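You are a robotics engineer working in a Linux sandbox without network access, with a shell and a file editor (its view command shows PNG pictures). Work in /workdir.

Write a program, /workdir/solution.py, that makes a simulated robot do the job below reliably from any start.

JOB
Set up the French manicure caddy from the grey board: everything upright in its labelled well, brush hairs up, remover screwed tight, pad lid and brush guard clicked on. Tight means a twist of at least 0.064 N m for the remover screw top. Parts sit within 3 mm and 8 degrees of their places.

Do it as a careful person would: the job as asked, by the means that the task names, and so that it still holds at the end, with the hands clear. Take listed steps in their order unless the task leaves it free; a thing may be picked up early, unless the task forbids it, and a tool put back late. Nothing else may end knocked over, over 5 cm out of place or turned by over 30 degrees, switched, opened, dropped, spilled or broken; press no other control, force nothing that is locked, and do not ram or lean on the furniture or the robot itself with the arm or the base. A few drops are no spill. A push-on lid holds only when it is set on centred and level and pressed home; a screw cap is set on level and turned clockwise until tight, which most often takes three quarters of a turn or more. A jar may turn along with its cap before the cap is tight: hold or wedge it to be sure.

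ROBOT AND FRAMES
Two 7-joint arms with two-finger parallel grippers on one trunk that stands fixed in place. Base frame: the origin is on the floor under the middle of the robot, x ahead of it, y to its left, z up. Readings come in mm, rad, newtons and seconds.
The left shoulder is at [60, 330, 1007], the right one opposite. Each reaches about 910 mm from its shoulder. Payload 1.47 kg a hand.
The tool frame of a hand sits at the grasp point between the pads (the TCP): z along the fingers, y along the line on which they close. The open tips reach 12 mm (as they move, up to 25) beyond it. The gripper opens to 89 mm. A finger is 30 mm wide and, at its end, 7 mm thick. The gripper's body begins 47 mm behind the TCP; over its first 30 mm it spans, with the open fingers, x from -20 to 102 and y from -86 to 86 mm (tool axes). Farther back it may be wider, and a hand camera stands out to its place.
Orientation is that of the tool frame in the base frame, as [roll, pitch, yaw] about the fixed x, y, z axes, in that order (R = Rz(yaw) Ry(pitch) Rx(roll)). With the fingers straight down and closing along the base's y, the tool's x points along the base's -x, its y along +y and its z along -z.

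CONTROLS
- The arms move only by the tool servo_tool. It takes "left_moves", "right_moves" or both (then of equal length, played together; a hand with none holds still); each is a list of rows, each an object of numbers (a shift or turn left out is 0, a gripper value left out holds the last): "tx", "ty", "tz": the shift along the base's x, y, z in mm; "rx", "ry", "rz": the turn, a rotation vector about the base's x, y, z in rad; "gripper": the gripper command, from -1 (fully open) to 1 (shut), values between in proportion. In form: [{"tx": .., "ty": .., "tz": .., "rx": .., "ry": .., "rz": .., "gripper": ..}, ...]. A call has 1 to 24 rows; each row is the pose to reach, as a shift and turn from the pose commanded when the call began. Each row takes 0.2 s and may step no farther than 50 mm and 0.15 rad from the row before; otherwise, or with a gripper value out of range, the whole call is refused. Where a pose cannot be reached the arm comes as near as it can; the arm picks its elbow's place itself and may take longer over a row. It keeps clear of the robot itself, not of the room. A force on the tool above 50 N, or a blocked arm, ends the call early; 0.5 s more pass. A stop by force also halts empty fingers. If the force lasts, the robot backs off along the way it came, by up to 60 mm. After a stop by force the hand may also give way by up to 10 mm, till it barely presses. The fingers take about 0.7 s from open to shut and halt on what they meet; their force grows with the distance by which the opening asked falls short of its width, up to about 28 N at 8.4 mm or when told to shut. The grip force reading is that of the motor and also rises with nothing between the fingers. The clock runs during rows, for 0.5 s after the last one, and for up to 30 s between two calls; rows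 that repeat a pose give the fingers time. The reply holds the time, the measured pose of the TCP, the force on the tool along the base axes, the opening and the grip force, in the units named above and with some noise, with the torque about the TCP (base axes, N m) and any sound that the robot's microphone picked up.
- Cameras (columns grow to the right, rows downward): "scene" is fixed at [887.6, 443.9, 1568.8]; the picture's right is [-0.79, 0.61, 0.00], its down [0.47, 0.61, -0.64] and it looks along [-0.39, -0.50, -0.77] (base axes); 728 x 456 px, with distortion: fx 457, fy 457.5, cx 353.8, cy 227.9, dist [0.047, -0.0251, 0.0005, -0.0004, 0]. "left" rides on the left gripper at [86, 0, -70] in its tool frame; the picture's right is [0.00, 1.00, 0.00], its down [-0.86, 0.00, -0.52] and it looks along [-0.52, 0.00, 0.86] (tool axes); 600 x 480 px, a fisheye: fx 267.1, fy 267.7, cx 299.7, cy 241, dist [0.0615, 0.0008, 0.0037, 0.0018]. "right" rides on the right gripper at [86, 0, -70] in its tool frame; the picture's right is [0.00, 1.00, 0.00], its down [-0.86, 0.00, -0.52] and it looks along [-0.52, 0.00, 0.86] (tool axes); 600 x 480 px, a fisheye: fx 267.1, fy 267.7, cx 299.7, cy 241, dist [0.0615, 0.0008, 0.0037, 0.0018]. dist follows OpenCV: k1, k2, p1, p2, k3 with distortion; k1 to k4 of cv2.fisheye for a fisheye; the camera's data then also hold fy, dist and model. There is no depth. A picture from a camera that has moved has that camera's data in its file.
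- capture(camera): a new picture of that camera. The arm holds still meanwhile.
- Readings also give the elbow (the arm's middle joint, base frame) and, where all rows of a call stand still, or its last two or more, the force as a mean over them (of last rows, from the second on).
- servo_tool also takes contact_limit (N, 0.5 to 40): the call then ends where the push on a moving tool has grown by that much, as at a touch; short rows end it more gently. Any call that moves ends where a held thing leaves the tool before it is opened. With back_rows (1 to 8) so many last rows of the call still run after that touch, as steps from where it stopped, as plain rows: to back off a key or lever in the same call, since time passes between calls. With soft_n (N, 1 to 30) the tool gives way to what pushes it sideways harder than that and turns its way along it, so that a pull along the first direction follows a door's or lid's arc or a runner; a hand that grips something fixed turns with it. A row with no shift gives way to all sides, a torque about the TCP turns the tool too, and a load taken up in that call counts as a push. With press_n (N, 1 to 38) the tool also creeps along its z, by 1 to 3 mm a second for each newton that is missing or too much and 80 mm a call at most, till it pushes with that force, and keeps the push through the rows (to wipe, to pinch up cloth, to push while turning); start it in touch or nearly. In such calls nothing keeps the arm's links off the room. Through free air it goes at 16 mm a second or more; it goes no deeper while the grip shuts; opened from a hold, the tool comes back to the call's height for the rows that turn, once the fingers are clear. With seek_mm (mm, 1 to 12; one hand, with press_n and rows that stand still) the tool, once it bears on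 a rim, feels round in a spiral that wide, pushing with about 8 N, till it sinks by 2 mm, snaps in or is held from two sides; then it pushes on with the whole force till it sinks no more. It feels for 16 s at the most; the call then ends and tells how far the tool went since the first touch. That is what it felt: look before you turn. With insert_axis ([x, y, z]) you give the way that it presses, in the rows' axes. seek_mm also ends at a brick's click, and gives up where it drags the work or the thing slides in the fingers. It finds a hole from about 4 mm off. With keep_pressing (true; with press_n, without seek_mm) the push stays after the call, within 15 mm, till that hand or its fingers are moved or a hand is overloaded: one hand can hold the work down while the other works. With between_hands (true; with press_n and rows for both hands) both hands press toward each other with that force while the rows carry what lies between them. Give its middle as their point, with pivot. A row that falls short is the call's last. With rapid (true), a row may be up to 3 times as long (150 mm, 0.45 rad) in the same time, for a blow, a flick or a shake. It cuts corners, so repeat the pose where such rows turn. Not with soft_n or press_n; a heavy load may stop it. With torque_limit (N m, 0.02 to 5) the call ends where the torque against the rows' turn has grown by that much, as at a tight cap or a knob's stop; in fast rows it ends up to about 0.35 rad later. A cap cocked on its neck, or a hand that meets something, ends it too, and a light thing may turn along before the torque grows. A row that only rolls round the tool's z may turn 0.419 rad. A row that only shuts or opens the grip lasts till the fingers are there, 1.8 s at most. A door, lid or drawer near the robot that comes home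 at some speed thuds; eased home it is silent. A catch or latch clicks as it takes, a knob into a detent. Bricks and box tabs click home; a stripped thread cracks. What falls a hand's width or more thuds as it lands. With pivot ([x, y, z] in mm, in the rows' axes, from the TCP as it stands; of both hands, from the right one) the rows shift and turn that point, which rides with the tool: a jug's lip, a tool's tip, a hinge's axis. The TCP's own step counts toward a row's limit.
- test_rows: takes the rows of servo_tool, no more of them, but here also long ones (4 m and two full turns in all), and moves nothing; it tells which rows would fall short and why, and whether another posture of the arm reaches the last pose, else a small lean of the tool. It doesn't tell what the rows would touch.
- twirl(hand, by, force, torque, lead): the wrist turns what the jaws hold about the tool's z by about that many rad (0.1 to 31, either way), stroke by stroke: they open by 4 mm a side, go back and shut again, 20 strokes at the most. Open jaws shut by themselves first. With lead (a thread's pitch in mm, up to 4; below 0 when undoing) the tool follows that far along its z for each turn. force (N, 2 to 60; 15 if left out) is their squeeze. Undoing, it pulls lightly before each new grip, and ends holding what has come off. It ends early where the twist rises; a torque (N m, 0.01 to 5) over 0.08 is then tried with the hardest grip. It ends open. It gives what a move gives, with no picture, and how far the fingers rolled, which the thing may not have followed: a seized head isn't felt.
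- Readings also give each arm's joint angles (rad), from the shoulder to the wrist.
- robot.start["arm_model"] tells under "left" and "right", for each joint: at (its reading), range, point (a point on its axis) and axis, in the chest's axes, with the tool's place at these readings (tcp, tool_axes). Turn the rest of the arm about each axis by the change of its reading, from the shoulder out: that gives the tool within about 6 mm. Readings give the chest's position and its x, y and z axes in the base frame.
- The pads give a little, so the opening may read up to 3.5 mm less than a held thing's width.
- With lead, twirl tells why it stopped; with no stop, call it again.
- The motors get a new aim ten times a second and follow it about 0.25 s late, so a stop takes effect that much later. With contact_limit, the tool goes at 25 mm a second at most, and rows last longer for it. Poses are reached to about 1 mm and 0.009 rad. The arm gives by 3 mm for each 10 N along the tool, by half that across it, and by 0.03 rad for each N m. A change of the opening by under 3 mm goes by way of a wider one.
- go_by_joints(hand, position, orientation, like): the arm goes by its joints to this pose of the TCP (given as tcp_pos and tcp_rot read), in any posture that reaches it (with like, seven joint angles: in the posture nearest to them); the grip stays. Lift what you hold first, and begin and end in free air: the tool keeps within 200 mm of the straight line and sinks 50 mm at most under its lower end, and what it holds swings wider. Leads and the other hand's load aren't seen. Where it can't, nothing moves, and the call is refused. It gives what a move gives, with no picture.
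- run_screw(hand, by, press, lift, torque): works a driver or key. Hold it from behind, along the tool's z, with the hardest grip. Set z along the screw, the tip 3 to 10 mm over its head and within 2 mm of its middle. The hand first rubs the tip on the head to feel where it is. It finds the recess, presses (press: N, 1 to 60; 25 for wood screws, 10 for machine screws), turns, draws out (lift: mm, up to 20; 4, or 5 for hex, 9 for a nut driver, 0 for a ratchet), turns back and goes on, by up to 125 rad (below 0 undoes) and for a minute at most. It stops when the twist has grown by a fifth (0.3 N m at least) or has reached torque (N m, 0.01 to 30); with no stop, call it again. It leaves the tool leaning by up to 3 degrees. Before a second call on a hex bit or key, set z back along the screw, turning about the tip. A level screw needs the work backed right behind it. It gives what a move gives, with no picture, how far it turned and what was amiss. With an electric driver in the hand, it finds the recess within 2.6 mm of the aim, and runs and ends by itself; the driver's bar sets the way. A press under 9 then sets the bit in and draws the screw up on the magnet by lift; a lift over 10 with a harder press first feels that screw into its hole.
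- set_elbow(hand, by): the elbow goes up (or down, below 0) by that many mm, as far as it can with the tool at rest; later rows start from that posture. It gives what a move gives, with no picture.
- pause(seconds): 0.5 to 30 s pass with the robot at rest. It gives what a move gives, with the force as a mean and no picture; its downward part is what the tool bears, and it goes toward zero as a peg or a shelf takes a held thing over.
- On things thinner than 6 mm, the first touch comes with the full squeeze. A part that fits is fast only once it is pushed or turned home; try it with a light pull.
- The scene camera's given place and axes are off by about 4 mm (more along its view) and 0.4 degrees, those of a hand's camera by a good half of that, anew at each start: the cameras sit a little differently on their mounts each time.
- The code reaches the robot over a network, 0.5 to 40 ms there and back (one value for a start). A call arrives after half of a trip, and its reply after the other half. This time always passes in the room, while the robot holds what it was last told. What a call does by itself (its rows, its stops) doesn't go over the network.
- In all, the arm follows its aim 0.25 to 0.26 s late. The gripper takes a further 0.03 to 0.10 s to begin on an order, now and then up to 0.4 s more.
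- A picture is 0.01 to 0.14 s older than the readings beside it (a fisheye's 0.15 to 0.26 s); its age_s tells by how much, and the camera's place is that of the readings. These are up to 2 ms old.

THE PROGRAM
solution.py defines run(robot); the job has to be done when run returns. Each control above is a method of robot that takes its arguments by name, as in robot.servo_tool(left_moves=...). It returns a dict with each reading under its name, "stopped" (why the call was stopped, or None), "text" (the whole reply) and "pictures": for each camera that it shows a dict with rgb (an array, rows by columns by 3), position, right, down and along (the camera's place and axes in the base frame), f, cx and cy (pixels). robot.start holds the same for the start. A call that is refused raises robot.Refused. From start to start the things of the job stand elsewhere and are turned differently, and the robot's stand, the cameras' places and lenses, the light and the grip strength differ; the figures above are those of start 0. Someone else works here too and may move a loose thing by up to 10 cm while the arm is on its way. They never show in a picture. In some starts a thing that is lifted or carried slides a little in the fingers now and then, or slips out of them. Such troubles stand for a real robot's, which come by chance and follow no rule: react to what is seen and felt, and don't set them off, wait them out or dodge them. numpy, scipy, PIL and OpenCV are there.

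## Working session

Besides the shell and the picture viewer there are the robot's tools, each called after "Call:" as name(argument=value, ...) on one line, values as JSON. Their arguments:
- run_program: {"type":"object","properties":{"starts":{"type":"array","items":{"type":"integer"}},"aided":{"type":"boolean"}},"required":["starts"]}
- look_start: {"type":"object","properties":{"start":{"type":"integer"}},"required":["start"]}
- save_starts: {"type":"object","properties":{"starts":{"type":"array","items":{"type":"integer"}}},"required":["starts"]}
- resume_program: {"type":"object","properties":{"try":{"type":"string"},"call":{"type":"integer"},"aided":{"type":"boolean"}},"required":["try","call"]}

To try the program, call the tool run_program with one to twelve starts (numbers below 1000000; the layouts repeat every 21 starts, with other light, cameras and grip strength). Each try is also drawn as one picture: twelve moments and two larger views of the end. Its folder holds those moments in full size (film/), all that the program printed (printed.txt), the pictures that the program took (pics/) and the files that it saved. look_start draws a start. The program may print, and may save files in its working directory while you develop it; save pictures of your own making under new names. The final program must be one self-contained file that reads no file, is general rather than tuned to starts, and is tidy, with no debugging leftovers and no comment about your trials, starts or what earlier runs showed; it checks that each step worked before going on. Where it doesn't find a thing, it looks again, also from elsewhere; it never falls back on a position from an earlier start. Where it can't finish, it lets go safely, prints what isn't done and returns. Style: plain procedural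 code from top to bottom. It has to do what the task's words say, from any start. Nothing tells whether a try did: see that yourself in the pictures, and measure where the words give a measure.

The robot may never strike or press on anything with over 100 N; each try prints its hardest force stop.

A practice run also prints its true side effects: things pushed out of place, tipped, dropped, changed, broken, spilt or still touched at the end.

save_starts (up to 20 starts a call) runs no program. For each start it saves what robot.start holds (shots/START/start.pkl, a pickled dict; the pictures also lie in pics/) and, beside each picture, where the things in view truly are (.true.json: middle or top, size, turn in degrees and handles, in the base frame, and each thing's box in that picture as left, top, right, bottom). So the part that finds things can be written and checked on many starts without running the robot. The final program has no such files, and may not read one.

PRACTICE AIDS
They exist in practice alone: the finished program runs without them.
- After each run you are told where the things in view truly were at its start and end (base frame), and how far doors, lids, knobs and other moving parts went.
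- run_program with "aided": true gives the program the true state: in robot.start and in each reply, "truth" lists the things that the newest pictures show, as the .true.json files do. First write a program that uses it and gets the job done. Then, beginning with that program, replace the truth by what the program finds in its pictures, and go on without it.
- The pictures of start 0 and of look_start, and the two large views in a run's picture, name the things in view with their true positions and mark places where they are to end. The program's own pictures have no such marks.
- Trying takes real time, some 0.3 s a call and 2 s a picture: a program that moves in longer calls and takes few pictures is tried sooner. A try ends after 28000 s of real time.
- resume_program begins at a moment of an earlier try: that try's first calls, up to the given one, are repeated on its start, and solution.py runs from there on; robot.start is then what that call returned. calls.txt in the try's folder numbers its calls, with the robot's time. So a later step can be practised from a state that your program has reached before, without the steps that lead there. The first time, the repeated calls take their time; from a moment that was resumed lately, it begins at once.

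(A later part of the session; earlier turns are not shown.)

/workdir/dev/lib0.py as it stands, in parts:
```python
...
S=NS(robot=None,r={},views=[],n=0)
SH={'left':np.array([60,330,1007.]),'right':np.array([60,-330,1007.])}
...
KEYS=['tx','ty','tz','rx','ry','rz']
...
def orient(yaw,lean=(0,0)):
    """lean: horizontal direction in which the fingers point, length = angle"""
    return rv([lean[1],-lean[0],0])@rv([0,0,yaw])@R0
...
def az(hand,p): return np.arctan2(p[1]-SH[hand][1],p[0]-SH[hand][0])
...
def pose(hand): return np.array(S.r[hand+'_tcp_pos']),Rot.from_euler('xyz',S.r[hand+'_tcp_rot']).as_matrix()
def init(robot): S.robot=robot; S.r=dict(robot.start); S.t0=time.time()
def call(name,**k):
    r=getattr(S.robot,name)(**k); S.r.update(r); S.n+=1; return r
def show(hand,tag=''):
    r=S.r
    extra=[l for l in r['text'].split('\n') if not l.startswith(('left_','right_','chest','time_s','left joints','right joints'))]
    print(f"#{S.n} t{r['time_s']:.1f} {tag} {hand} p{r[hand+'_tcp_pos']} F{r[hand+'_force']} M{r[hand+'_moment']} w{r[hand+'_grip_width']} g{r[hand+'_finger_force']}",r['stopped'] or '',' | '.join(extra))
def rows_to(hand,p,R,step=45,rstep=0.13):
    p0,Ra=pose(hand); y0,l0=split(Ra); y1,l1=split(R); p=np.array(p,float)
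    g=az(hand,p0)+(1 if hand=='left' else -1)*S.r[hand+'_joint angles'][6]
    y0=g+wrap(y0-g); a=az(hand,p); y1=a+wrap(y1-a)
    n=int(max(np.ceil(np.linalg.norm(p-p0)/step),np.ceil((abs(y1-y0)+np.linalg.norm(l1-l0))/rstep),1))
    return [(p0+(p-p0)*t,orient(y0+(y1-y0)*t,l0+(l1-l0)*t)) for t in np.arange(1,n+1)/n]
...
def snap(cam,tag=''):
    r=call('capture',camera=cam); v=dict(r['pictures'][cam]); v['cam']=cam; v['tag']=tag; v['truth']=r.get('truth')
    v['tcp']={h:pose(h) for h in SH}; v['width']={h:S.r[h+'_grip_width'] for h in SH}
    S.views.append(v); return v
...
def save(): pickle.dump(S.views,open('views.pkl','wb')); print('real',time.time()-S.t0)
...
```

View /workdir/pics/a.png

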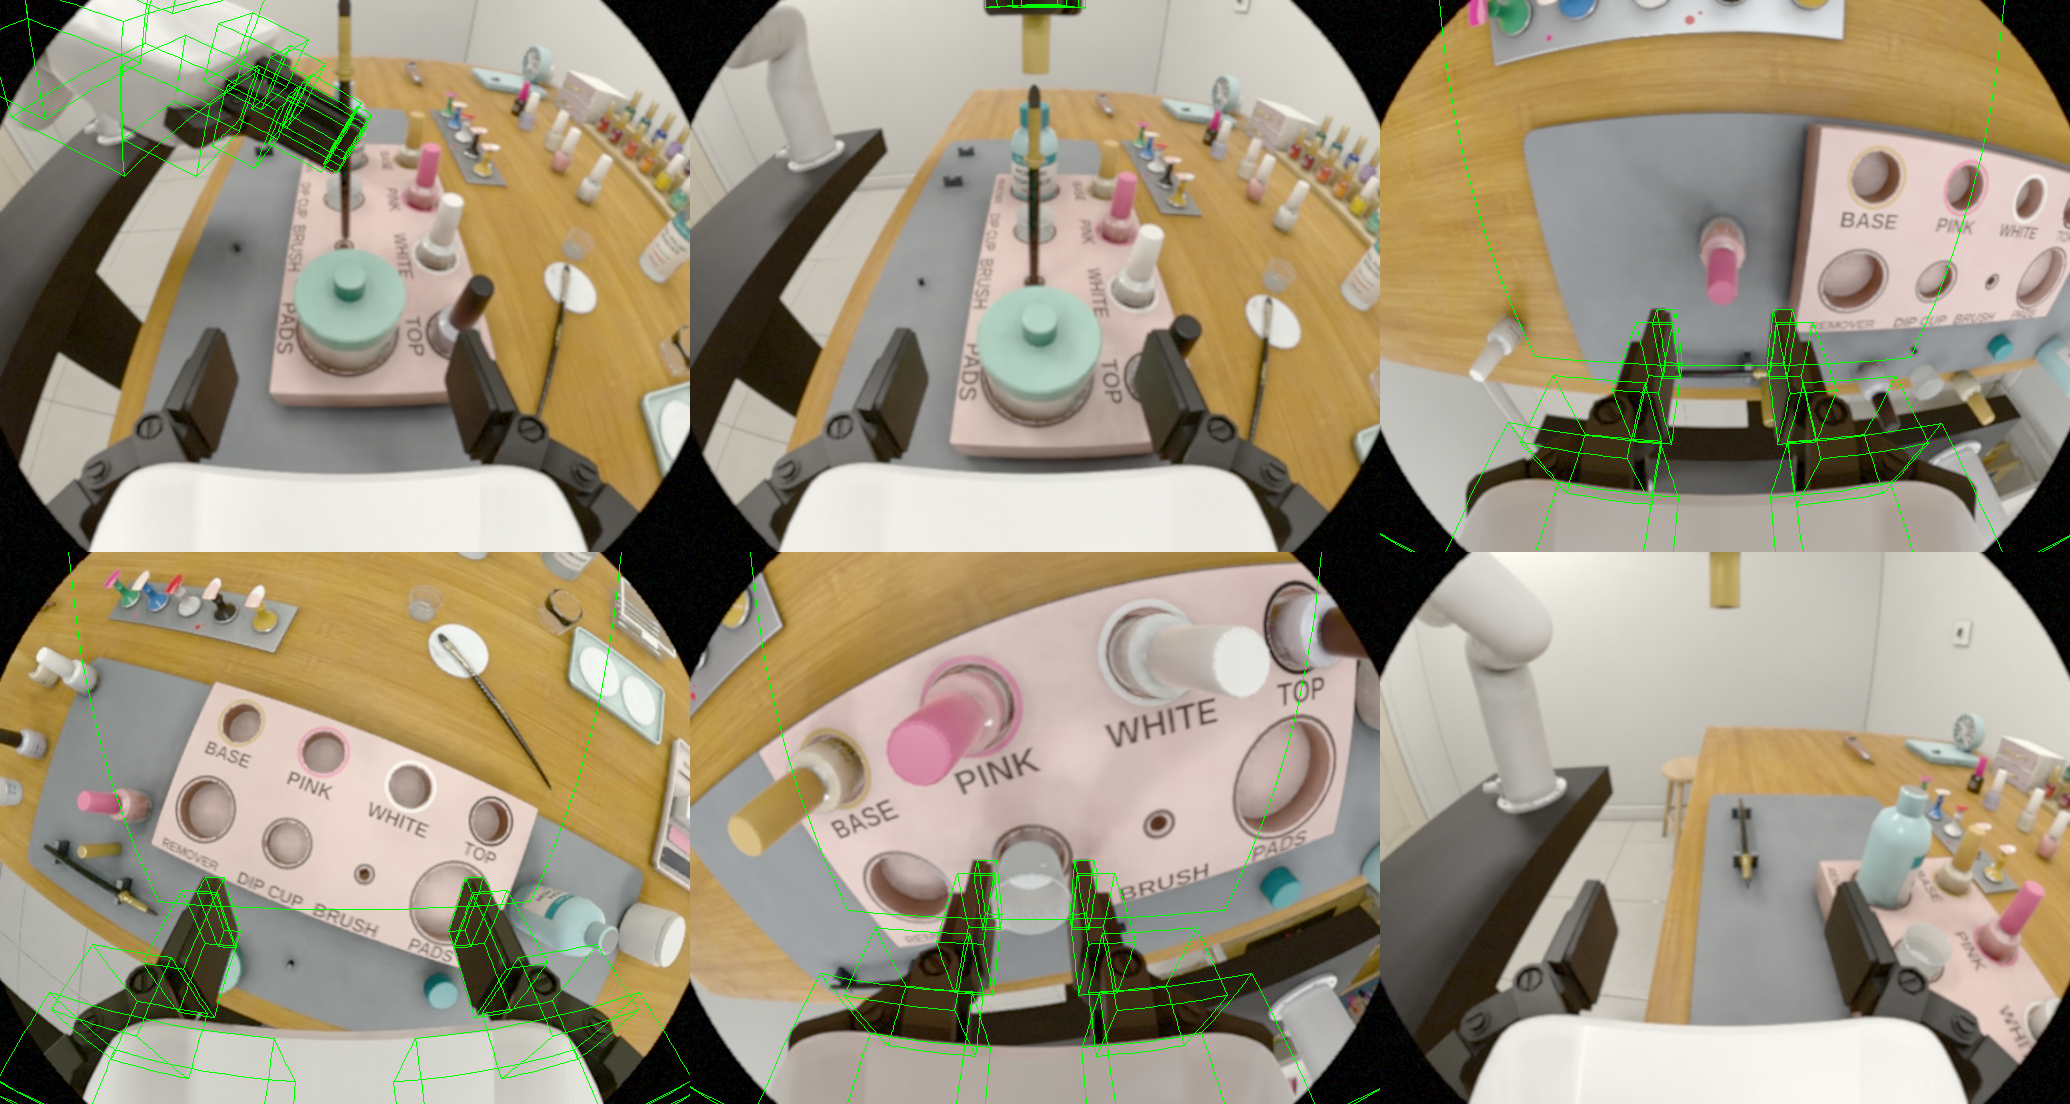

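View /workdir/pics/b.png

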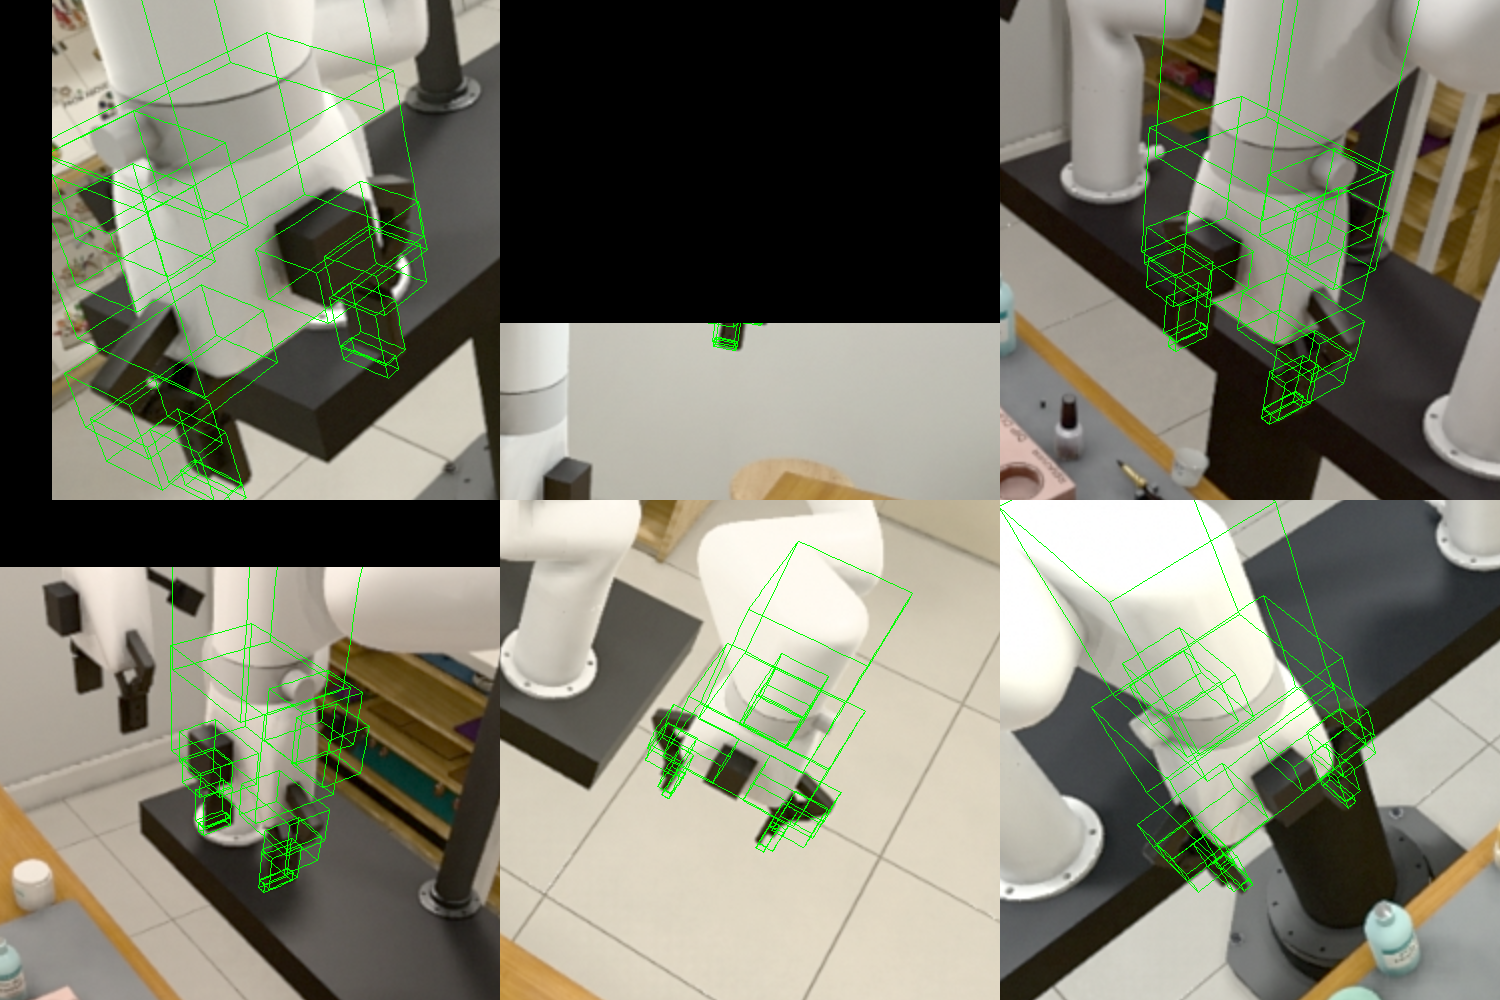

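```bash
cd /workdir; cat > solution.py <<'E'
import sys; sys.path.insert(0,'/workdir/dev')
from lib0 import *
import json
AIM={}
def go(hand,p,R,rapid=True,width=None,hold=2):
    p=np.array(p,float)
    path=rows_to(hand,p,R,110 if rapid else 45,0.36 if rapid else .13); path+=[path[-1]]*hold
    b=AIM[hand]
    rows=[dict(zip(KEYS,map(float,np.r_[a-b[0],Rot.from_matrix(Q@b[1].T).as_rotvec()]))) for a,Q in path]
    if width is not None:
        for r in rows: r['gripper']=1-2*width/89
    r=call('servo_tool',**{hand+'_moves':rows},rapid=rapid)
    q,Q=pose(hand); e=np.linalg.norm(q-p); ea=Rot.from_matrix(Q@R.T).magnitude()
    AIM[hand]=(p,R) if e<5 and ea<.03 and not r['stopped'] else (q,Q)
    if e>4 or ea>.02 or r['stopped']: show(hand,'ERR %.1f %.3f'%(e,ea))
def eye(hand,c,yaw,tilt,tag):
    R=orient(yaw,tilt*np.array([np.cos(yaw),np.sin(yaw)]))
    go(hand,np.array(c)-R@CAM,R); snap(hand,tag)
def within(hand,p,r):
    p=np.array(p,float); d=p[:2]-SH[hand][:2]; n=np.linalg.norm(d)
    if n>r: p[:2]=SH[hand][:2]+d*r/n
    return p
def run(robot):
    init(robot)
    T={t['name']:t for t in robot.start['truth']}
    for h in SH: AIM[h]=pose(h)
    SG={'left':1,'right':-1}
    for h in SH: go(h,[330,420*SG[h],1030],orient(.3*SG[h]))
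    def learn():
        for t in S.views[-1]['truth']: T[t['name']]=t
    snap('scene','scene'); learn()
    for h in ('right','left'):
        eye(h,[470,200*SG[h],1150],0,.55,'overview'); learn()
    go('left',[330,420,1030],orient(.3))
    c=np.array(T['caddy block']['centre'])
    for h in ('right','left'):
        s=SG[h]; a=az(h,c)
        eye(h,[c[0]-70,c[1],1030],a*.5,.545,'cal')
        eye(h,within(h,[c[0]-150,c[1],1010],700),a,.95,'cal')
        for dy in (-1.5,1.5,0):
            go(h,within(h,[c[0],c[1],915],660),orient(a+dy)); snap(h,'cal')
        for dx,dy,tilt in [(20,150,.15),(20,290,.15),(20,430,.15),(-150,400,.545),(-150,260,.545),(-150,120,.545)]:
            eye(h,[c[0]+dx,c[1]+s*dy,1020],0,tilt,'survey'); learn()
        names=['new white polish','new pink polish','new top coat','new base coat','new remover','remover screw top','pad tub','pad tub lid','dip cup','brush guard','filbert brush']
        for n in names:
            t=T[n]; p=np.array(t['centre'])
            if (p[1]>0)!=(s>0): continue
            top=max(u['foot_top_z'][1] for m,u in T.items() if m in names and np.linalg.norm((np.array(u['centre'])-p)[:2])<75)
            a=az(h,p); q=within(h,[p[0],p[1],max(top+50,845)],685)
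            go(h,np.r_[pose(h)[0][:2],915],pose(h)[1],hold=0)
            go(h,np.r_[q[:2],915],orient(a+1.1*s),width=50,hold=0)
            go(h,q+[0,0,15],orient(a+1.1*s),rapid=False); snap(h,'B '+n)
            go(h,q,orient(a),rapid=False); snap(h,'A '+n)
        go(h,np.r_[pose(h)[0][:2],930],pose(h)[1],hold=0)
        go(h,[330,420*s,1030],orient(.3*s))
    json.dump(T,open('truth.json','w'))
    print(S.r['time_s']); save()
E
```

```text
(no output)
```

Call:
run_program(starts=[21,22,23,25,26,27,28,29], aided=true)

```text
start 21: the program ran to its end; ended at 129 s after 122 calls; force stops 0; side effects: none; picture: runs/011_start21/film.png
truly, at the start (base frame, mm): new white polish middle [690.0, 203.0, 800.0], turned -123.0 degrees; new top coat middle [606.0, 250.0, 794.0], turned -9.0 degrees; new base coat middle [686.0, 280.0, 794.0], turned -71.0 degrees; new pink polish middle [596.0, 78.0, 800.0], turned -43.0 degrees; new remover middle [641.0, -278.0, 815.0], turned 103.0 degrees; dip cup middle [543.0, 275.0, 773.0], turned 31.0 degrees; pad tub middle [660.0, -432.0, 790.0], turned -23.0 degrees; filbert brush middle [519.0, 95.0, 781.0], turned 2.0 degrees; remover screw top middle [548.0, -226.0, 775.0], turned -17.0 degrees; pad tub lid middle [498.0, -35.0, 778.0], turned -176.0 degrees; brush guard middle [551.0, 89.0, 789.0], turned 72.0 degrees; electric nail file switch middle [775.0, 465.0, 785.0], turned to -12.0 degrees (shut -12.0, open 12.0); grey work board middle [600.0, -100.0, 771.0], turned -90.0 degrees; caddy block middle [647.0, -100.0, 781.0], turned -90.0 degrees; electric nail file middle [775.0, 434.0, 771.0], turned -90.0 degrees
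truly, at the end (base frame, mm): new white polish middle [690.0, 203.0, 800.0], turned -123.0 degrees; new top coat middle [606.0, 250.0, 794.0], turned -9.0 degrees; new base coat middle [686.0, 280.0, 794.0], turned -71.0 degrees; new pink polish middle [596.0, 78.0, 800.0], turned -43.0 degrees; new remover middle [641.0, -278.0, 815.0], turned 103.0 degrees; dip cup middle [543.0, 275.0, 773.0], turned 31.0 degrees; pad tub middle [660.0, -432.0, 790.0], turned -23.0 degrees; filbert brush middle [519.0, 95.0, 781.0], turned 2.0 degrees; remover screw top middle [548.0, -226.0, 775.0], turned -17.0 degrees; pad tub lid middle [498.0, -35.0, 778.0], turned -176.0 degrees; brush guard middle [551.0, 89.0, 789.0], turned 72.0 degrees
truly, parts that move: electric nail file switch turns from -12 (shut) to 12 (open) degrees: -12 at the start, -12 to -12 on the way, -12 at the end; clean-up brush bristles turns from -65 (shut) to 65 (open) degrees: 0 at the start, 0 to 0 on the way, 0 at the end; right table drawer slides from 0 (shut) to 300 (open) mm: 0 at the start, 0 to 0 on the way, 0 at the end; sanding bit turns from 0 (shut) to 360 (open) degrees: -0 at the start, -0 to -0 on the way, -0 at the end; left table drawer slides from 0 (shut) to 300 (open) mm: 0 at the start, 0 to 0 on the way, 0 at the end
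128.8
real 227.44923782348633

start 22: the program ran to its end; ended at 125 s after 122 calls; force stops 0; side effects: none; picture: runs/011_start22/film.png
truly, at the start (base frame, mm): new white polish middle [463.0, 343.0, 800.0], turned 113.0 degrees; new top coat middle [381.0, 162.0, 800.0], turned 33.0 degrees; new base coat middle [521.0, 282.0, 800.0], turned 94.0 degrees; new pink polish middle [526.0, 462.0, 794.0], turned -70.0 degrees; new remover middle [505.0, -121.0, 815.0], turned 162.0 degrees; dip cup middle [467.0, 416.0, 779.0], turned 24.0 degrees; pad tub middle [388.0, -94.0, 792.0], turned 58.0 degrees; filbert brush middle [420.0, 295.0, 781.0], turned 2.0 degrees; remover screw top middle [382.0, 91.0, 775.0], turned 159.0 degrees; pad tub lid middle [548.0, -298.0, 772.0], turned -143.0 degrees; brush guard middle [493.0, -65.0, 789.0], turned 172.0 degrees; caddy block middle [547.0, 100.0, 781.0], turned -90.0 degrees; grey work board middle [500.0, 100.0, 771.0], turned -90.0 degrees; emery board middle [652.0, -330.0, 766.0], turned -89.0 degrees; buffer block middle [708.0, -285.0, 776.0], turned -88.0 degrees; emery board middle [677.0, -333.0, 766.0], turned -91.0 degrees
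truly, at the end (base frame, mm): new white polish middle [463.0, 343.0, 800.0], turned 113.0 degrees; new top coat middle [381.0, 162.0, 800.0], turned 33.0 degrees; new base coat middle [521.0, 282.0, 800.0], turned 94.0 degrees; new pink polish middle [526.0, 462.0, 794.0], turned -70.0 degrees; new remover middle [505.0, -121.0, 815.0], turned 162.0 degrees; dip cup middle [467.0, 416.0, 779.0], turned 24.0 degrees; pad tub middle [388.0, -94.0, 792.0], turned 58.0 degrees; filbert brush middle [420.0, 295.0, 781.0], turned 2.0 degrees; remover screw top middle [382.0, 91.0, 775.0], turned 159.0 degrees; pad tub lid middle [548.0, -298.0, 772.0], turned -143.0 degrees; brush guard middle [493.0, -65.0, 789.0], turned 172.0 degrees; emery board middle [652.0, -330.0, 766.0], turned -89.0 degrees; practice nail with the green peg middle [695.0, 413.0, 784.0], turned -97.0 degrees; emery board middle [677.0, -333.0, 766.0], turned -91.0 degrees; practice nail with the blue peg middle [695.0, 369.0, 784.0], turned -93.0 degrees; grey work board middle [500.0, 100.0, 771.0], turned -90.0 degrees
truly, parts that move: right table drawer slides from 0 (shut) to 300 (open) mm: 0 at the start, 0 to 0 on the way, 0 at the end; left table drawer slides from 0 (shut) to 300 (open) mm: 0 at the start, 0 to 0 on the way, 0 at the end; clean-up brush bristles turns from -65 (shut) to 65 (open) degrees: 0 at the start, 0 to 0 on the way, 0 at the end; sanding bit turns from 0 (shut) to 360 (open) degrees: -0 at the start, -0 to -0 on the way, -0 at the end; electric nail file switch turns from -12 (shut) to 12 (open) degrees: -12 at the start, -12 to -12 on the way, -12 at the end
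#6 t9.0 ERR 5.3 0.003 left p[430.9, 195.7, 1047.3] F[1.0, 0.6, -0.6] M[0.05, 0.02, 0.02] w89.0 g0.1  
#8 t10.5 ERR 7.4 0.007 left p[329.5, 424.5, 1024.2] F[0.2, -0.1, 0.0] M[0.02, 0.0, 0.02] w89.0 g0.0  
#9 t12.0 ERR 4.2 0.006 right p[443.2, 89.5, 928.6] F[0.4, 0.7, -0.4] M[0.01, -0.03, 0.0] w88.7 g0.0  
#56 t56.0 ERR 6.2 0.003 right p[327.2, -415.3, 1027.0] F[0.2, -0.8, 0.1] M[0.02, 0.0, 0.0] w50.0 g0.0  
#57 t57.7 ERR 4.1 0.008 left p[441.6, 105.3, 928.3] F[-0.1, 0.5, -0.7] M[-0.02, 0.03, -0.01] w89.0 g0.0  
#61 t61.7 ERR 4.6 0.011 left p[547.7, 99.6, 919.5] F[-0.6, -0.3, 0.1] M[-0.02, -0.03, 0.0] w89.0 g0.1  
#63 t64.5 ERR 4.4 0.006 left p[549.7, 99.6, 918.4] F[0.7, -1.4, 0.1] M[0.02, -0.01, 0.01] w89.0 g0.1  
#65 t66.4 ERR 4.8 0.010 left p[549.7, 100.4, 919.0] F[0.5, 0.5, 0.2] M[-0.02, 0.0, 0.0] w89.0 g0.0  
#67 t67.8 ERR 5.3 0.006 left p[495.9, 251.2, 941.8] F[0.3, 0.0, 0.2] M[0.0, 0.01, 0.02] w89.0 g0.0  
#69 t69.1 ERR 4.3 0.008 left p[490.4, 387.1, 935.5] F[-0.8, -0.1, 0.5] M[0.01, -0.01, -0.02] w89.0 g0.1  
#77 t74.7 ERR 4.1 0.009 left p[358.6, 216.9, 913.1] F[-0.7, -0.8, -0.1] M[-0.03, 0.02, -0.01] w89.0 g0.1  
#85 t81.5 ERR 4.2 0.009 left p[459.3, 338.4, 915.3] F[0.2, 0.2, 0.6] M[-0.03, -0.03, 0.03] w50.0 g0.1  
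#92 t91.0 ERR 4.1 0.009 left p[383.8, 159.2, 914.1] F[-0.4, 0.0, -0.4] M[-0.02, -0.04, 0.0] w50.0 g0.0  
#110 t112.4 ERR 4.3 0.010 left p[464.7, 412.4, 915.5] F[0.3, -0.2, 0.3] M[-0.01, -0.01, -0.05] w50.0 g0.0  
125.0
real 228.9284589290619

start 23: the program ran to its end; ended at 125 s after 122 calls; force stops 0; side effects: none; picture: runs/011_start23/film.png
truly, at the start (base frame, mm): new white polish middle [512.0, 313.0, 800.0], turned -138.0 degrees; new top coat middle [517.0, 432.0, 774.0], turned 4.0 degrees; new base coat middle [404.0, 111.0, 800.0], turned 95.0 degrees; new pink polish middle [546.0, 435.0, 794.0], turned -166.0 degrees; new remover middle [541.0, -132.0, 815.0], turned 175.0 degrees; dip cup middle [594.0, 232.0, 779.0], turned 20.0 degrees; pad tub middle [427.0, -301.0, 786.0], turned 74.0 degrees; filbert brush middle [420.0, 245.0, 781.0], turned 2.0 degrees; remover screw top middle [514.0, -303.0, 769.0], turned 99.0 degrees; pad tub lid middle [407.0, 41.0, 779.0], turned 156.0 degrees; brush guard middle [584.0, 318.0, 789.0], turned 77.0 degrees; grey work board middle [500.0, 50.0, 771.0], turned -90.0 degrees; caddy block middle [547.0, 50.0, 781.0], turned -90.0 degrees; emery board middle [652.0, -380.0, 766.0], turned -89.0 degrees; buffer block middle [708.0, -335.0, 776.0], turned -88.0 degrees; emery board middle [677.0, -383.0, 766.0], turned -91.0 degrees
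truly, at the end (base frame, mm): new white polish middle [512.0, 313.0, 800.0], turned -138.0 degrees; new top coat middle [517.0, 432.0, 774.0], turned 4.0 degrees; new base coat middle [404.0, 111.0, 800.0], turned 95.0 degrees; new pink polish middle [546.0, 435.0, 794.0], turned -166.0 degrees; new remover middle [541.0, -132.0, 815.0], turned 175.0 degrees; dip cup middle [594.0, 232.0, 779.0], turned 20.0 degrees; pad tub middle [427.0, -301.0, 786.0], turned 74.0 degrees; filbert brush middle [420.0, 245.0, 781.0], turned 2.0 degrees; remover screw top middle [514.0, -303.0, 769.0], turned 99.0 degrees; pad tub lid middle [407.0, 41.0, 779.0], turned 156.0 degrees; brush guard middle [584.0, 318.0, 789.0], turned 77.0 degrees; emery board middle [652.0, -380.0, 766.0], turned -89.0 degrees; emery board middle [677.0, -383.0, 766.0], turned -91.0 degrees; sanding bit middle [675.0, 505.0, 771.0], turned to -0.0 degrees (shut 0.0, open 360.0); practice nail with the green peg middle [695.0, 363.0, 784.0], turned -97.0 degrees
truly, parts that move: right table drawer slides from 0 (shut) to 300 (open) mm: 0 at the start, 0 to 0 on the way, 0 at the end; left table drawer slides from 0 (shut) to 300 (open) mm: 0 at the start, 0 to 0 on the way, 0 at the end; sanding bit turns from 0 (shut) to 360 (open) degrees: -0 at the start, -0 to -0 on the way, -0 at the end; clean-up brush bristles turns from -65 (shut) to 65 (open) degrees: 0 at the start, 0 to 0 on the way, 0 at the end; electric nail file switch turns from -12 (shut) to 12 (open) degrees: -12 at the start, -12 to -12 on the way, -12 at the end
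#6 t8.9 ERR 5.5 0.005 left p[435.5, 195.7, 1042.7] F[-0.7, 0.2, 0.1] M[-0.01, -0.01, -0.03] w88.8 g0.1  
#8 t10.4 ERR 5.5 0.003 left p[326.1, 422.3, 1033.1] F[-0.3, -0.2, -0.7] M[0.0, 0.01, -0.03] w88.8 g0.1  
#51 t52.0 ERR 5.7 0.006 left p[441.6, 64.2, 928.9] F[-0.4, -0.4, 0.5] M[0.01, 0.0, -0.01] w88.8 g0.1  
#57 t58.9 ERR 5.4 0.006 left p[547.6, 47.0, 910.5] F[0.3, -0.5, -0.1] M[0.0, 0.0, -0.01] w88.8 g0.0  
#92 t91.3 ERR 4.4 0.006 left p[406.3, 111.4, 911.3] F[0.0, -0.2, -0.3] M[0.02, -0.02, 0.03] w50.2 g0.1  
125.2
real 199.38952445983887

start 25: the program ran to its end; ended at 132 s after 122 calls; force stops 0; side effects: none; picture: runs/011_start25/film.png
truly, at the start (base frame, mm): new white polish middle [640.0, 297.0, 800.0], turned 37.0 degrees; new top coat middle [712.0, 337.0, 800.0], turned 99.0 degrees; new base coat middle [661.0, 450.0, 794.0], turned 123.0 degrees; new pink polish middle [546.0, 127.0, 800.0], turned 97.0 degrees; new remover middle [668.0, -108.0, 815.0], turned 38.0 degrees; dip cup middle [519.0, 277.0, 776.0], turned -142.0 degrees; pad tub middle [593.0, -169.0, 792.0], turned -90.0 degrees; filbert brush middle [570.0, 295.0, 781.0], turned 2.0 degrees; remover screw top middle [720.0, -208.0, 775.0], turned 51.0 degrees; pad tub lid middle [651.0, -287.0, 772.0], turned 99.0 degrees; brush guard middle [649.0, -197.0, 789.0], turned -26.0 degrees; grey work board middle [650.0, 100.0, 771.0], turned -90.0 degrees; caddy block middle [697.0, 100.0, 781.0], turned -90.0 degrees
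truly, at the end (base frame, mm): new white polish middle [640.0, 297.0, 800.0], turned 37.0 degrees; new top coat middle [712.0, 337.0, 800.0], turned 99.0 degrees; new base coat middle [661.0, 450.0, 794.0], turned 123.0 degrees; new pink polish middle [546.0, 127.0, 800.0], turned 97.0 degrees; new remover middle [668.0, -108.0, 815.0], turned 38.0 degrees; dip cup middle [519.0, 277.0, 776.0], turned -142.0 degrees; pad tub middle [593.0, -169.0, 792.0], turned -90.0 degrees; filbert brush middle [570.0, 295.0, 781.0], turned 2.0 degrees; remover screw top middle [720.0, -208.0, 775.0], turned 51.0 degrees; pad tub lid middle [651.0, -287.0, 772.0], turned 99.0 degrees; brush guard middle [649.0, -197.0, 789.0], turned -26.0 degrees
truly, parts that move: clean-up brush bristles turns from -65 (shut) to 65 (open) degrees: 0 at the start, 0 to 0 on the way, 0 at the end; right table drawer slides from 0 (shut) to 300 (open) mm: 0 at the start, 0 to 0 on the way, 0 at the end; sanding bit turns from 0 (shut) to 360 (open) degrees: -0 at the start, -0 to -0 on the way, -0 at the end; electric nail file switch turns from -12 (shut) to 12 (open) degrees: -12 at the start, -12 to -12 on the way, -12 at the end
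131.6
real 203.95103526115417

start 26: the program ran to its end; ended at 133 s after 122 calls; force stops 0; side effects: none; picture: runs/011_start26/film.png
truly, at the start (base frame, mm): new white polish middle [655.0, 428.0, 774.0], turned 178.0 degrees; new top coat middle [733.0, 303.0, 800.0], turned 98.0 degrees; new base coat middle [536.0, 254.0, 800.0], turned -92.0 degrees; new pink polish middle [614.0, 270.0, 800.0], turned -79.0 degrees; new remover middle [589.0, -190.0, 815.0], turned -86.0 degrees; dip cup middle [522.0, 14.0, 777.0], turned -26.0 degrees; pad tub middle [554.0, -314.0, 786.0], turned -100.0 degrees; filbert brush middle [569.0, 245.0, 781.0], turned 2.0 degrees; remover screw top middle [522.0, 122.0, 773.0], turned -171.0 degrees; pad tub lid middle [573.0, -105.0, 778.0], turned 31.0 degrees; brush guard middle [607.0, 188.0, 789.0], turned -79.0 degrees; grey work board middle [650.0, 50.0, 771.0], turned -90.0 degrees; caddy block middle [697.0, 50.0, 781.0], turned -90.0 degrees
truly, at the end (base frame, mm): new white polish middle [655.0, 428.0, 774.0], turned 178.0 degrees; new top coat middle [733.0, 303.0, 800.0], turned 98.0 degrees; new base coat middle [536.0, 254.0, 800.0], turned -92.0 degrees; new pink polish middle [614.0, 270.0, 800.0], turned -79.0 degrees; new remover middle [589.0, -190.0, 815.0], turned -86.0 degrees; dip cup middle [522.0, 14.0, 777.0], turned -26.0 degrees; pad tub middle [554.0, -314.0, 786.0], turned -100.0 degrees; filbert brush middle [569.0, 245.0, 781.0], turned 2.0 degrees; remover screw top middle [522.0, 122.0, 773.0], turned -171.0 degrees; pad tub lid middle [573.0, -105.0, 778.0], turned 31.0 degrees; brush guard middle [607.0, 188.0, 789.0], turned -79.0 degrees
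truly, parts that move: clean-up brush bristles turns from -65 (shut) to 65 (open) degrees: 0 at the start, 0 to 0 on the way, 0 at the end; right table drawer slides from 0 (shut) to 300 (open) mm: 0 at the start, 0 to 0 on the way, 0 at the end; sanding bit turns from 0 (shut) to 360 (open) degrees: -0 at the start, -0 to -0 on the way, -0 at the end; electric nail file switch turns from -12 (shut) to 12 (open) degrees: -12 at the start, -12 to -12 on the way, -12 at the end
#4 t7.4 ERR 5.0 0.004 right p[432.4, -195.1, 1044.7] F[0.6, 0.4, -0.3] M[0.01, 0.01, -0.04] w88.8 g0.0  
#9 t12.0 ERR 4.8 0.003 right p[591.9, 36.6, 928.7] F[0.0, 0.0, -0.4] M[0.03, -0.02, 0.01] w88.8 g0.1  
#11 t13.7 ERR 5.2 0.007 right p[554.4, 49.5, 902.2] F[0.5, 0.2, 0.1] M[-0.01, 0.01, -0.01] w88.8 g0.1  
#21 t23.8 ERR 4.6 0.008 right p[643.2, -243.0, 934.5] F[-0.6, -0.4, -0.7] M[0.0, 0.0, 0.02] w88.8 g0.0  
#39 t38.4 ERR 4.2 0.003 right p[554.0, -314.7, 872.9] F[-0.2, -0.2, -0.6] M[0.03, -0.03, 0.01] w50.2 g0.0  
#49 t48.6 ERR 5.1 0.000 right p[571.6, -108.0, 925.4] F[-0.5, -0.6, 0.5] M[0.01, 0.02, 0.01] w50.2 g0.2  
#65 t68.1 ERR 5.1 0.003 left p[637.3, 480.2, 937.7] F[0.2, 1.0, 0.7] M[0.02, 0.02, -0.01] w88.5 g0.1  
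#67 t69.7 ERR 4.1 0.006 left p[513.7, 450.8, 916.2] F[-0.3, 1.2, -0.5] M[-0.04, 0.02, 0.0] w88.5 g0.0  
#69 t71.8 ERR 4.4 0.005 left p[513.3, 312.5, 916.5] F[-0.8, 0.2, 0.5] M[-0.02, -0.01, 0.01] w88.5 g0.0  
#71 t73.1 ERR 7.4 0.004 left p[516.7, 172.2, 916.6] F[-0.2, -0.6, 0.2] M[0.01, 0.04, -0.02] w88.5 g0.1  
#79 t82.0 ERR 4.1 0.000 left p[650.2, 423.1, 914.1] F[0.4, -0.2, -0.3] M[-0.01, -0.02, 0.0] w50.1 g0.0  
#92 t97.9 ERR 4.2 0.007 left p[532.2, 252.9, 913.6] F[0.0, 0.1, 0.7] M[0.0, 0.01, 0.0] w50.1 g0.1  
#93 t99.0 ERR 4.0 0.005 left p[532.1, 253.4, 899.1] F[0.7, -0.1, 0.5] M[-0.02, 0.05, -0.02] w50.1 g0.0  
#109 t117.3 ERR 4.7 0.001 left p[516.6, 12.2, 911.9] F[-0.6, -0.1, 0.8] M[0.03, -0.02, 0.03] w50.1 g0.1  
#116 t126.5 ERR 4.3 0.004 left p[566.5, 241.6, 914.0] F[0.6, -0.4, 0.1] M[0.02, -0.03, -0.01] w50.1 g0.1  
#122 t132.7 ERR 4.1 0.008 left p[328.4, 416.3, 1030.8] F[-0.2, -0.3, 0.9] M[-0.03, 0.03, 0.02] w50.1 g0.0  
132.7
real 232.01635336875916

start 27: the program ran to its end; ended at 129 s after 122 calls; force stops 0; side effects: none; picture: runs/011_start27/film.png
truly, at the start (base frame, mm): new white polish middle [571.0, 401.0, 794.0], turned -120.0 degrees; new top coat middle [600.0, 217.0, 800.0], turned 102.0 degrees; new base coat middle [547.0, 223.0, 800.0], turned 141.0 degrees; new pink polish middle [546.0, 375.0, 774.0], turned 3.0 degrees; new remover middle [440.0, -122.0, 815.0], turned 10.0 degrees; dip cup middle [423.0, 144.0, 777.0], turned -11.0 degrees; pad tub middle [629.0, -277.0, 792.0], turned 142.0 degrees; filbert brush middle [470.0, 195.0, 781.0], turned 2.0 degrees; remover screw top middle [626.0, -180.0, 775.0], turned -127.0 degrees; pad tub lid middle [613.0, -395.0, 772.0], turned 116.0 degrees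; brush guard middle [502.0, 168.0, 789.0], turned -128.0 degrees; grey work board middle [550.0, 0.0, 771.0], turned -90.0 degrees; caddy block middle [597.0, 0.0, 781.0], turned -90.0 degrees; clean-up brush middle [742.0, -94.0, 764.0], turned 58.0 degrees; practice nail with the white peg middle [745.0, 225.0, 784.0], turned -90.0 degrees; practice nail with the black peg middle [745.0, 181.0, 784.0], turned -85.0 degrees
truly, at the end (base frame, mm): new white polish middle [571.0, 401.0, 794.0], turned -120.0 degrees; new top coat middle [600.0, 217.0, 800.0], turned 102.0 degrees; new base coat middle [547.0, 223.0, 800.0], turned 141.0 degrees; new pink polish middle [546.0, 375.0, 774.0], turned 3.0 degrees; new remover middle [440.0, -122.0, 815.0], turned 10.0 degrees; dip cup middle [423.0, 144.0, 777.0], turned -11.0 degrees; pad tub middle [629.0, -277.0, 792.0], turned 142.0 degrees; filbert brush middle [470.0, 195.0, 781.0], turned 2.0 degrees; remover screw top middle [626.0, -180.0, 775.0], turned -127.0 degrees; pad tub lid middle [613.0, -395.0, 772.0], turned 116.0 degrees; brush guard middle [502.0, 168.0, 789.0], turned -128.0 degrees
truly, parts that move: clean-up brush bristles turns from -65 (shut) to 65 (open) degrees: 0 at the start, 0 to 0 on the way, 0 at the end; sanding bit turns from 0 (shut) to 360 (open) degrees: -0 at the start, -0 to -0 on the way, -0 at the end; electric nail file switch turns from -12 (shut) to 12 (open) degrees: -12 at the start, -12 to -12 on the way, -12 at the end
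2, 912.4] F[0.5, -0.3, 0.0] M[0.02, 0.03, 0.02] w49.8 g0.0  
#33 t35.2 ERR 5.0 0.006 right p[436.7, -125.5, 927.7] F[0.3, 0.0, 0.2] M[0.03, -0.01, 0.02] w49.8 g0.1  
#35 t38.0 ERR 5.9 0.005 right p[437.4, -126.8, 911.7] F[0.2, -0.9, 0.3] M[0.03, -0.01, -0.02] w49.8 g0.0  
#38 t40.4 ERR 4.1 0.008 right p[629.7, -178.2, 914.5] F[-0.9, -0.7, 0.1] M[0.0, 0.0, -0.03] w49.8 g0.0  
#43 t45.4 ERR 4.1 0.002 right p[629.0, -180.8, 917.9] F[0.1, -1.0, 0.8] M[0.0, -0.01, 0.01] w49.8 g0.2  
#56 t60.3 ERR 5.0 0.005 right p[332.2, -416.5, 1027.2] F[0.0, -0.2, 0.3] M[0.01, -0.04, -0.03] w49.8 g0.0  
#57 t62.3 ERR 6.4 0.007 left p[488.9, 16.0, 924.2] F[0.8, 0.3, 0.3] M[-0.03, 0.0, -0.02] w88.8 g0.0  
#59 t64.3 ERR 4.2 0.007 left p[455.4, -5.0, 896.3] F[0.3, -0.2, -0.1] M[-0.01, 0.03, 0.0] w88.8 g0.1  
#61 t67.7 ERR 5.2 0.009 left p[598.8, 0.2, 910.1] F[-0.1, -0.1, 0.4] M[0.01, 0.01, 0.01] w88.8 g0.1  
#67 t73.8 ERR 5.1 0.003 left p[546.0, 151.1, 934.4] F[0.3, 0.4, -0.2] M[-0.01, -0.01, 0.0] w88.8 g0.2  
#71 t76.8 ERR 8.2 0.005 left p[544.9, 423.1, 941.7] F[0.2, 0.1, -0.4] M[0.0, -0.02, 0.01] w88.8 g0.1  
#75 t79.5 ERR 8.6 0.004 left p[403.2, 265.4, 914.3] F[-0.1, 0.7, -0.4] M[-0.01, 0.0, 0.02] w88.8 g0.1  
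#77 t80.9 ERR 4.8 0.002 left p[411.8, 116.6, 918.2] F[0.7, 0.4, -1.0] M[0.0, -0.04, 0.02] w88.8 g0.1  
#79 t81.7 ERR 4.0 0.002 left p[413.9, 114.5, 917.7] F[0.1, -0.7, -0.2] M[0.03, -0.04, 0.0] w88.8 g0.2  
#80 t84.0 ERR 5.3 0.004 left p[572.4, 402.2, 920.0] F[0.1, -0.3, -0.4] M[-0.03, -0.02, -0.03] w50.2 g0.1  
#86 t90.7 ERR 4.3 0.009 left p[546.3, 373.1, 911.1] F[0.5, -0.8, 0.3] M[0.03, -0.01, 0.01] w50.2 g0.0  
#87 t91.8 ERR 4.1 0.004 left p[546.8, 372.4, 890.9] F[-0.8, 0.5, -0.6] M[0.01, 0.03, 0.0] w50.2 g0.0  
#91 t96.2 ERR 5.6 0.000 left p[546.4, 370.5, 910.8] F[-0.1, -0.3, -0.8] M[-0.01, 0.02, 0.01] w50.2 g0.0  
#92 t97.3 ERR 5.8 0.008 left p[602.2, 222.4, 915.2] F[-0.3, 0.6, -1.3] M[-0.09, 0.03, 0.0] w50.2 g0.0  
#104 t110.3 ERR 4.1 0.008 left p[420.1, 141.1, 914.8] F[0.5, -0.7, 1.1] M[0.0, 0.0, 0.01] w50.2 g0.1  
#105 t111.6 ERR 5.9 0.007 left p[418.7, 140.1, 859.8] F[-0.5, -1.1, 0.1] M[0.02, 0.01, 0.01] w50.2 g0.0  
#109 t115.2 ERR 5.9 0.004 left p[427.8, 149.2, 919.3] F[-0.4, 0.8, -0.5] M[-0.01, 0.02, 0.04] w50.2 g0.0  
#121 t127.5 ERR 4.2 0.008 left p[471.4, 192.3, 926.2] F[-0.2, -0.7, 0.2] M[-0.06, 0.01, -0.02] w50.2 g0.1  
#122 t129.0 ERR 7.7 0.004 left p[332.1, 412.7, 1028.6] F[-0.1, -0.4, 0.1] M[0.02, 0.0, 0.02] w50.2 g0.1  
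129.0
real 229.45843505859375

start 28: the program ran to its end; ended at 128 s after 122 calls; force stops 0; side effects: none; picture: runs/011_start28/film.png
truly, at the start (base frame, mm): new white polish middle [648.0, 306.0, 800.0], turned -79.0 degrees; new top coat middle [592.0, 505.0, 794.0], turned 53.0 degrees; new base coat middle [503.0, 146.0, 800.0], turned 120.0 degrees; new pink polish middle [565.0, 467.0, 774.0], turned 38.0 degrees; new remover middle [673.0, -121.0, 815.0], turned 83.0 degrees; dip cup middle [466.0, 258.0, 773.0], turned -92.0 degrees; pad tub middle [631.0, -205.0, 792.0], turned 31.0 degrees; filbert brush middle [520.0, 295.0, 781.0], turned 2.0 degrees; remover screw top middle [501.0, -22.0, 775.0], turned -179.0 degrees; pad tub lid middle [513.0, -163.0, 778.0], turned 119.0 degrees; brush guard middle [690.0, -192.0, 789.0], turned 104.0 degrees; grey work board middle [600.0, 100.0, 771.0], turned -90.0 degrees; caddy block middle [647.0, 100.0, 781.0], turned -90.0 degrees
truly, at the end (base frame, mm): new white polish middle [648.0, 306.0, 800.0], turned -79.0 degrees; new top coat middle [592.0, 505.0, 794.0], turned 53.0 degrees; new base coat middle [503.0, 146.0, 800.0], turned 120.0 degrees; new pink polish middle [565.0, 467.0, 774.0], turned 38.0 degrees; new remover middle [673.0, -121.0, 815.0], turned 83.0 degrees; dip cup middle [466.0, 258.0, 773.0], turned -92.0 degrees; pad tub middle [631.0, -205.0, 792.0], turned 31.0 degrees; filbert brush middle [520.0, 295.0, 781.0], turned 2.0 degrees; remover screw top middle [501.0, -22.0, 775.0], turned -179.0 degrees; pad tub lid middle [513.0, -163.0, 778.0], turned 119.0 degrees; brush guard middle [690.0, -192.0, 789.0], turned 104.0 degrees
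truly, parts that move: clean-up brush bristles turns from -65 (shut) to 65 (open) degrees: 0 at the start, 0 to 0 on the way, 0 at the end; sanding bit turns from 0 (shut) to 360 (open) degrees: -0 at the start, -0 to -0 on the way, -0 at the end; electric nail file switch turns from -12 (shut) to 12 (open) degrees: -12 at the start, -12 to -12 on the way, -12 at the end
#4 t7.4 ERR 4.1 0.002 right p[432.6, -197.4, 1042.3] F[-0.6, 0.6, 0.2] M[0.0, 0.0, 0.01] w89.0 g0.1  
#43 t45.3 ERR 5.8 0.001 right p[496.9, -17.0, 915.7] F[0.0, -0.1, 0.0] M[-0.01, -0.05, -0.01] w49.9 g0.1  
#44 t46.9 ERR 6.1 0.005 right p[635.0, -209.2, 917.0] F[0.2, -0.3, 0.5] M[0.02, -0.02, 0.0] w49.9 g0.1  
#56 t61.0 ERR 5.8 0.005 right p[688.9, -190.1, 909.6] F[0.2, 0.3, -0.4] M[0.01, 0.03, 0.03] w49.9 g0.1  
#62 t68.2 ERR 4.4 0.004 right p[329.2, -424.3, 1030.0] F[0.8, -0.5, -0.1] M[0.0, 0.0, -0.02] w49.9 g0.0  
#63 t70.1 ERR 6.2 0.006 left p[534.8, 109.6, 925.3] F[-0.9, 0.6, 0.0] M[0.02, -0.03, 0.0] w88.7 g0.1  
#67 t75.8 ERR 7.1 0.005 left p[653.2, 96.8, 916.3] F[0.3, -0.1, -0.3] M[-0.02, -0.04, -0.01] w88.7 g0.0  
#75 t83.1 ERR 4.3 0.005 left p[592.6, 392.4, 934.4] F[0.0, -0.4, 0.1] M[0.02, 0.04, 0.0] w88.7 g0.1  
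#79 t86.0 ERR 6.5 0.003 left p[457.5, 504.4, 911.3] F[-0.5, -0.3, -0.1] M[-0.04, 0.02, -0.01] w88.7 g0.0  
#81 t87.3 ERR 4.3 0.003 left p[461.5, 357.6, 918.7] F[-0.1, 0.0, 0.0] M[-0.01, 0.0, -0.02] w88.7 g0.1  
#83 t88.6 ERR 4.3 0.003 left p[460.4, 218.2, 919.4] F[-0.1, 0.2, -0.3] M[-0.01, -0.03, 0.05] w88.7 g0.1  
#86 t91.2 ERR 5.5 0.006 left p[648.5, 301.2, 917.6] F[-0.7, 0.1, -0.2] M[0.0, -0.01, -0.01] w50.1 g0.0  
#104 t109.2 ERR 5.6 0.008 left p[498.6, 142.6, 914.2] F[-0.3, -0.7, -0.6] M[0.1, -0.04, -0.02] w50.1 g0.1  
#107 t113.0 ERR 7.3 0.004 left p[508.8, 150.3, 885.8] F[-0.5, 0.2, -1.1] M[-0.02, 0.0, 0.03] w50.1 g0.0  
#122 t127.6 ERR 4.9 0.004 left p[327.2, 420.8, 1033.9] F[-0.5, 0.5, -1.2] M[0.0, -0.02, -0.03] w50.1 g0.1  
127.6
real 197.54998898506165

start 29: the program ran to its end; ended at 121 s after 122 calls; force stops 0; side effects: none; picture: runs/011_start29/film.png
truly, at the start (base frame, mm): new white polish middle [331.0, 295.0, 800.0], turned 63.0 degrees; new top coat middle [389.0, 417.0, 800.0], turned 14.0 degrees; new base coat middle [532.0, 467.0, 794.0], turned 8.0 degrees; new pink polish middle [547.0, 379.0, 800.0], turned -94.0 degrees; new remover middle [542.0, -301.0, 781.0], turned 2.0 degrees; dip cup middle [382.0, -85.0, 779.0], turned -47.0 degrees; pad tub middle [410.0, -241.0, 789.0], turned -4.0 degrees; filbert brush middle [370.0, 295.0, 781.0], turned 2.0 degrees; remover screw top middle [318.0, 229.0, 772.0], turned 96.0 degrees; pad tub lid middle [366.0, -156.0, 778.0], turned -165.0 degrees; brush guard middle [423.0, 285.0, 789.0], turned 127.0 degrees; caddy block middle [497.0, 100.0, 781.0], turned -90.0 degrees; grey work board middle [450.0, 100.0, 771.0], turned -90.0 degrees; practice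 nail with the blue peg middle [645.0, 369.0, 784.0], turned -93.0 degrees; practice nail with the green peg middle [645.0, 413.0, 784.0], turned -97.0 degrees; practice nail with the white peg middle [645.0, 325.0, 784.0], turned -90.0 degrees
truly, at the end (base frame, mm): new white polish middle [331.0, 295.0, 800.0], turned 63.0 degrees; new top coat middle [389.0, 417.0, 800.0], turned 14.0 degrees; new base coat middle [532.0, 467.0, 794.0], turned 8.0 degrees; new pink polish middle [547.0, 379.0, 800.0], turned -94.0 degrees; new remover middle [542.0, -301.0, 781.0], turned 2.0 degrees; dip cup middle [382.0, -85.0, 779.0], turned -47.0 degrees; pad tub middle [410.0, -241.0, 789.0], turned -4.0 degrees; filbert brush middle [370.0, 295.0, 781.0], turned 2.0 degrees; remover screw top middle [318.0, 229.0, 772.0], turned 96.0 degrees; pad tub lid middle [366.0, -156.0, 778.0], turned -165.0 degrees; brush guard middle [423.0, 285.0, 789.0], turned 127.0 degrees; emery board middle [602.0, -330.0, 766.0], turned -89.0 degrees; practice nail with the green peg middle [645.0, 413.0, 784.0], turned -97.0 degrees; emery board middle [627.0, -333.0, 766.0], turned -91.0 degrees; practice nail with the blue peg middle [645.0, 369.0, 784.0], turned -93.0 degrees; practice nail with the white peg middle [645.0, 325.0, 784.0], turned -90.0 degrees
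truly, parts that move: clean-up brush bristles turns from -65 (shut) to 65 (open) degrees: 0 at the start, 0 to 0 on the way, 0 at the end; sanding bit turns from 0 (shut) to 360 (open) degrees: -0 at the start, -0 to -0 on the way, -0 at the end; electric nail file switch turns from -12 (shut) to 12 (open) degrees: -12 at the start, -12 to -12 on the way, -12 at the end
#6 t8.7 ERR 4.4 0.005 left p[429.2, 201.5, 1045.0] F[-0.2, -0.1, 0.2] M[-0.03, 0.01, 0.01] w88.9 g0.1  
#9 t12.2 ERR 6.0 0.004 right p[395.1, 81.0, 928.0] F[0.2, -0.4, -0.5] M[-0.02, 0.0, 0.0] w88.7 g0.1  
#11 t13.8 ERR 5.0 0.006 right p[351.0, 109.4, 897.6] F[-0.2, -0.2, 0.7] M[-0.01, 0.02, 0.02] w88.7 g0.0  
#13 t16.3 ERR 5.1 0.006 right p[495.2, 103.8, 912.2] F[0.3, -0.2, -1.1] M[-0.02, 0.01, 0.03] w88.7 g0.1  
#25 t26.7 ERR 21.1 0.063 right p[330.2, -303.2, 919.5] F[-1.2, 0.4, -0.1] M[0.02, 0.03, 0.01] w88.7 g0.1  right hand out of reach, approached as far as the arm can: row 2 (row 2: the arm would meet the robot's body; short by 22.0 mm and 0.07 rad)
#27 t27.9 ERR 107.1 0.049 right p[325.4, -265.9, 918.2] F[0.7, -0.4, -0.3] M[0.02, 0.02, 0.02] w88.7 g0.0  right hand out of reach, approached as far as the arm can: row 1 (row 1: the arm would meet the robot's body; short by 35.0 mm and 0.017 rad)
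#33 t33.0 ERR 5.0 0.004 right p[539.0, -297.3, 875.4] F[-0.3, -0.1, 0.3] M[-0.01, -0.02, -0.01] w49.9 g0.1  
#75 t75.5 ERR 93.3 0.007 left p[311.5, 453.3, 914.5] F[0.7, 0.2, 0.7] M[0.02, 0.03, 0.0] w88.9 g0.1  left hand out of reach, approached as far as the arm can: row 1 (row 1: the arm would meet the robot's body; short by 23.0 mm and 0.0 rad)
#77 t76.7 ERR 208.4 0.006 left p[309.9, 428.4, 913.5] F[0.1, 0.2, -0.2] M[-0.04, 0.02, -0.01] w88.9 g0.1  left hand out of reach, approached as far as the arm can: row 1 (row 1: the arm would meet the robot's body; short by 53.0 mm and 0.0 rad)
#86 t85.0 ERR 5.4 0.004 left p[547.8, 380.6, 920.1] F[0.6, 0.5, -0.1] M[-0.01, 0.03, 0.04] w49.9 g0.1  
#91 t89.7 ERR 5.1 0.002 left p[547.7, 375.6, 910.4] F[1.1, -0.3, 0.0] M[0.03, 0.0, -0.01] w49.9 g0.1  
121.3
real 198.12843489646912
```

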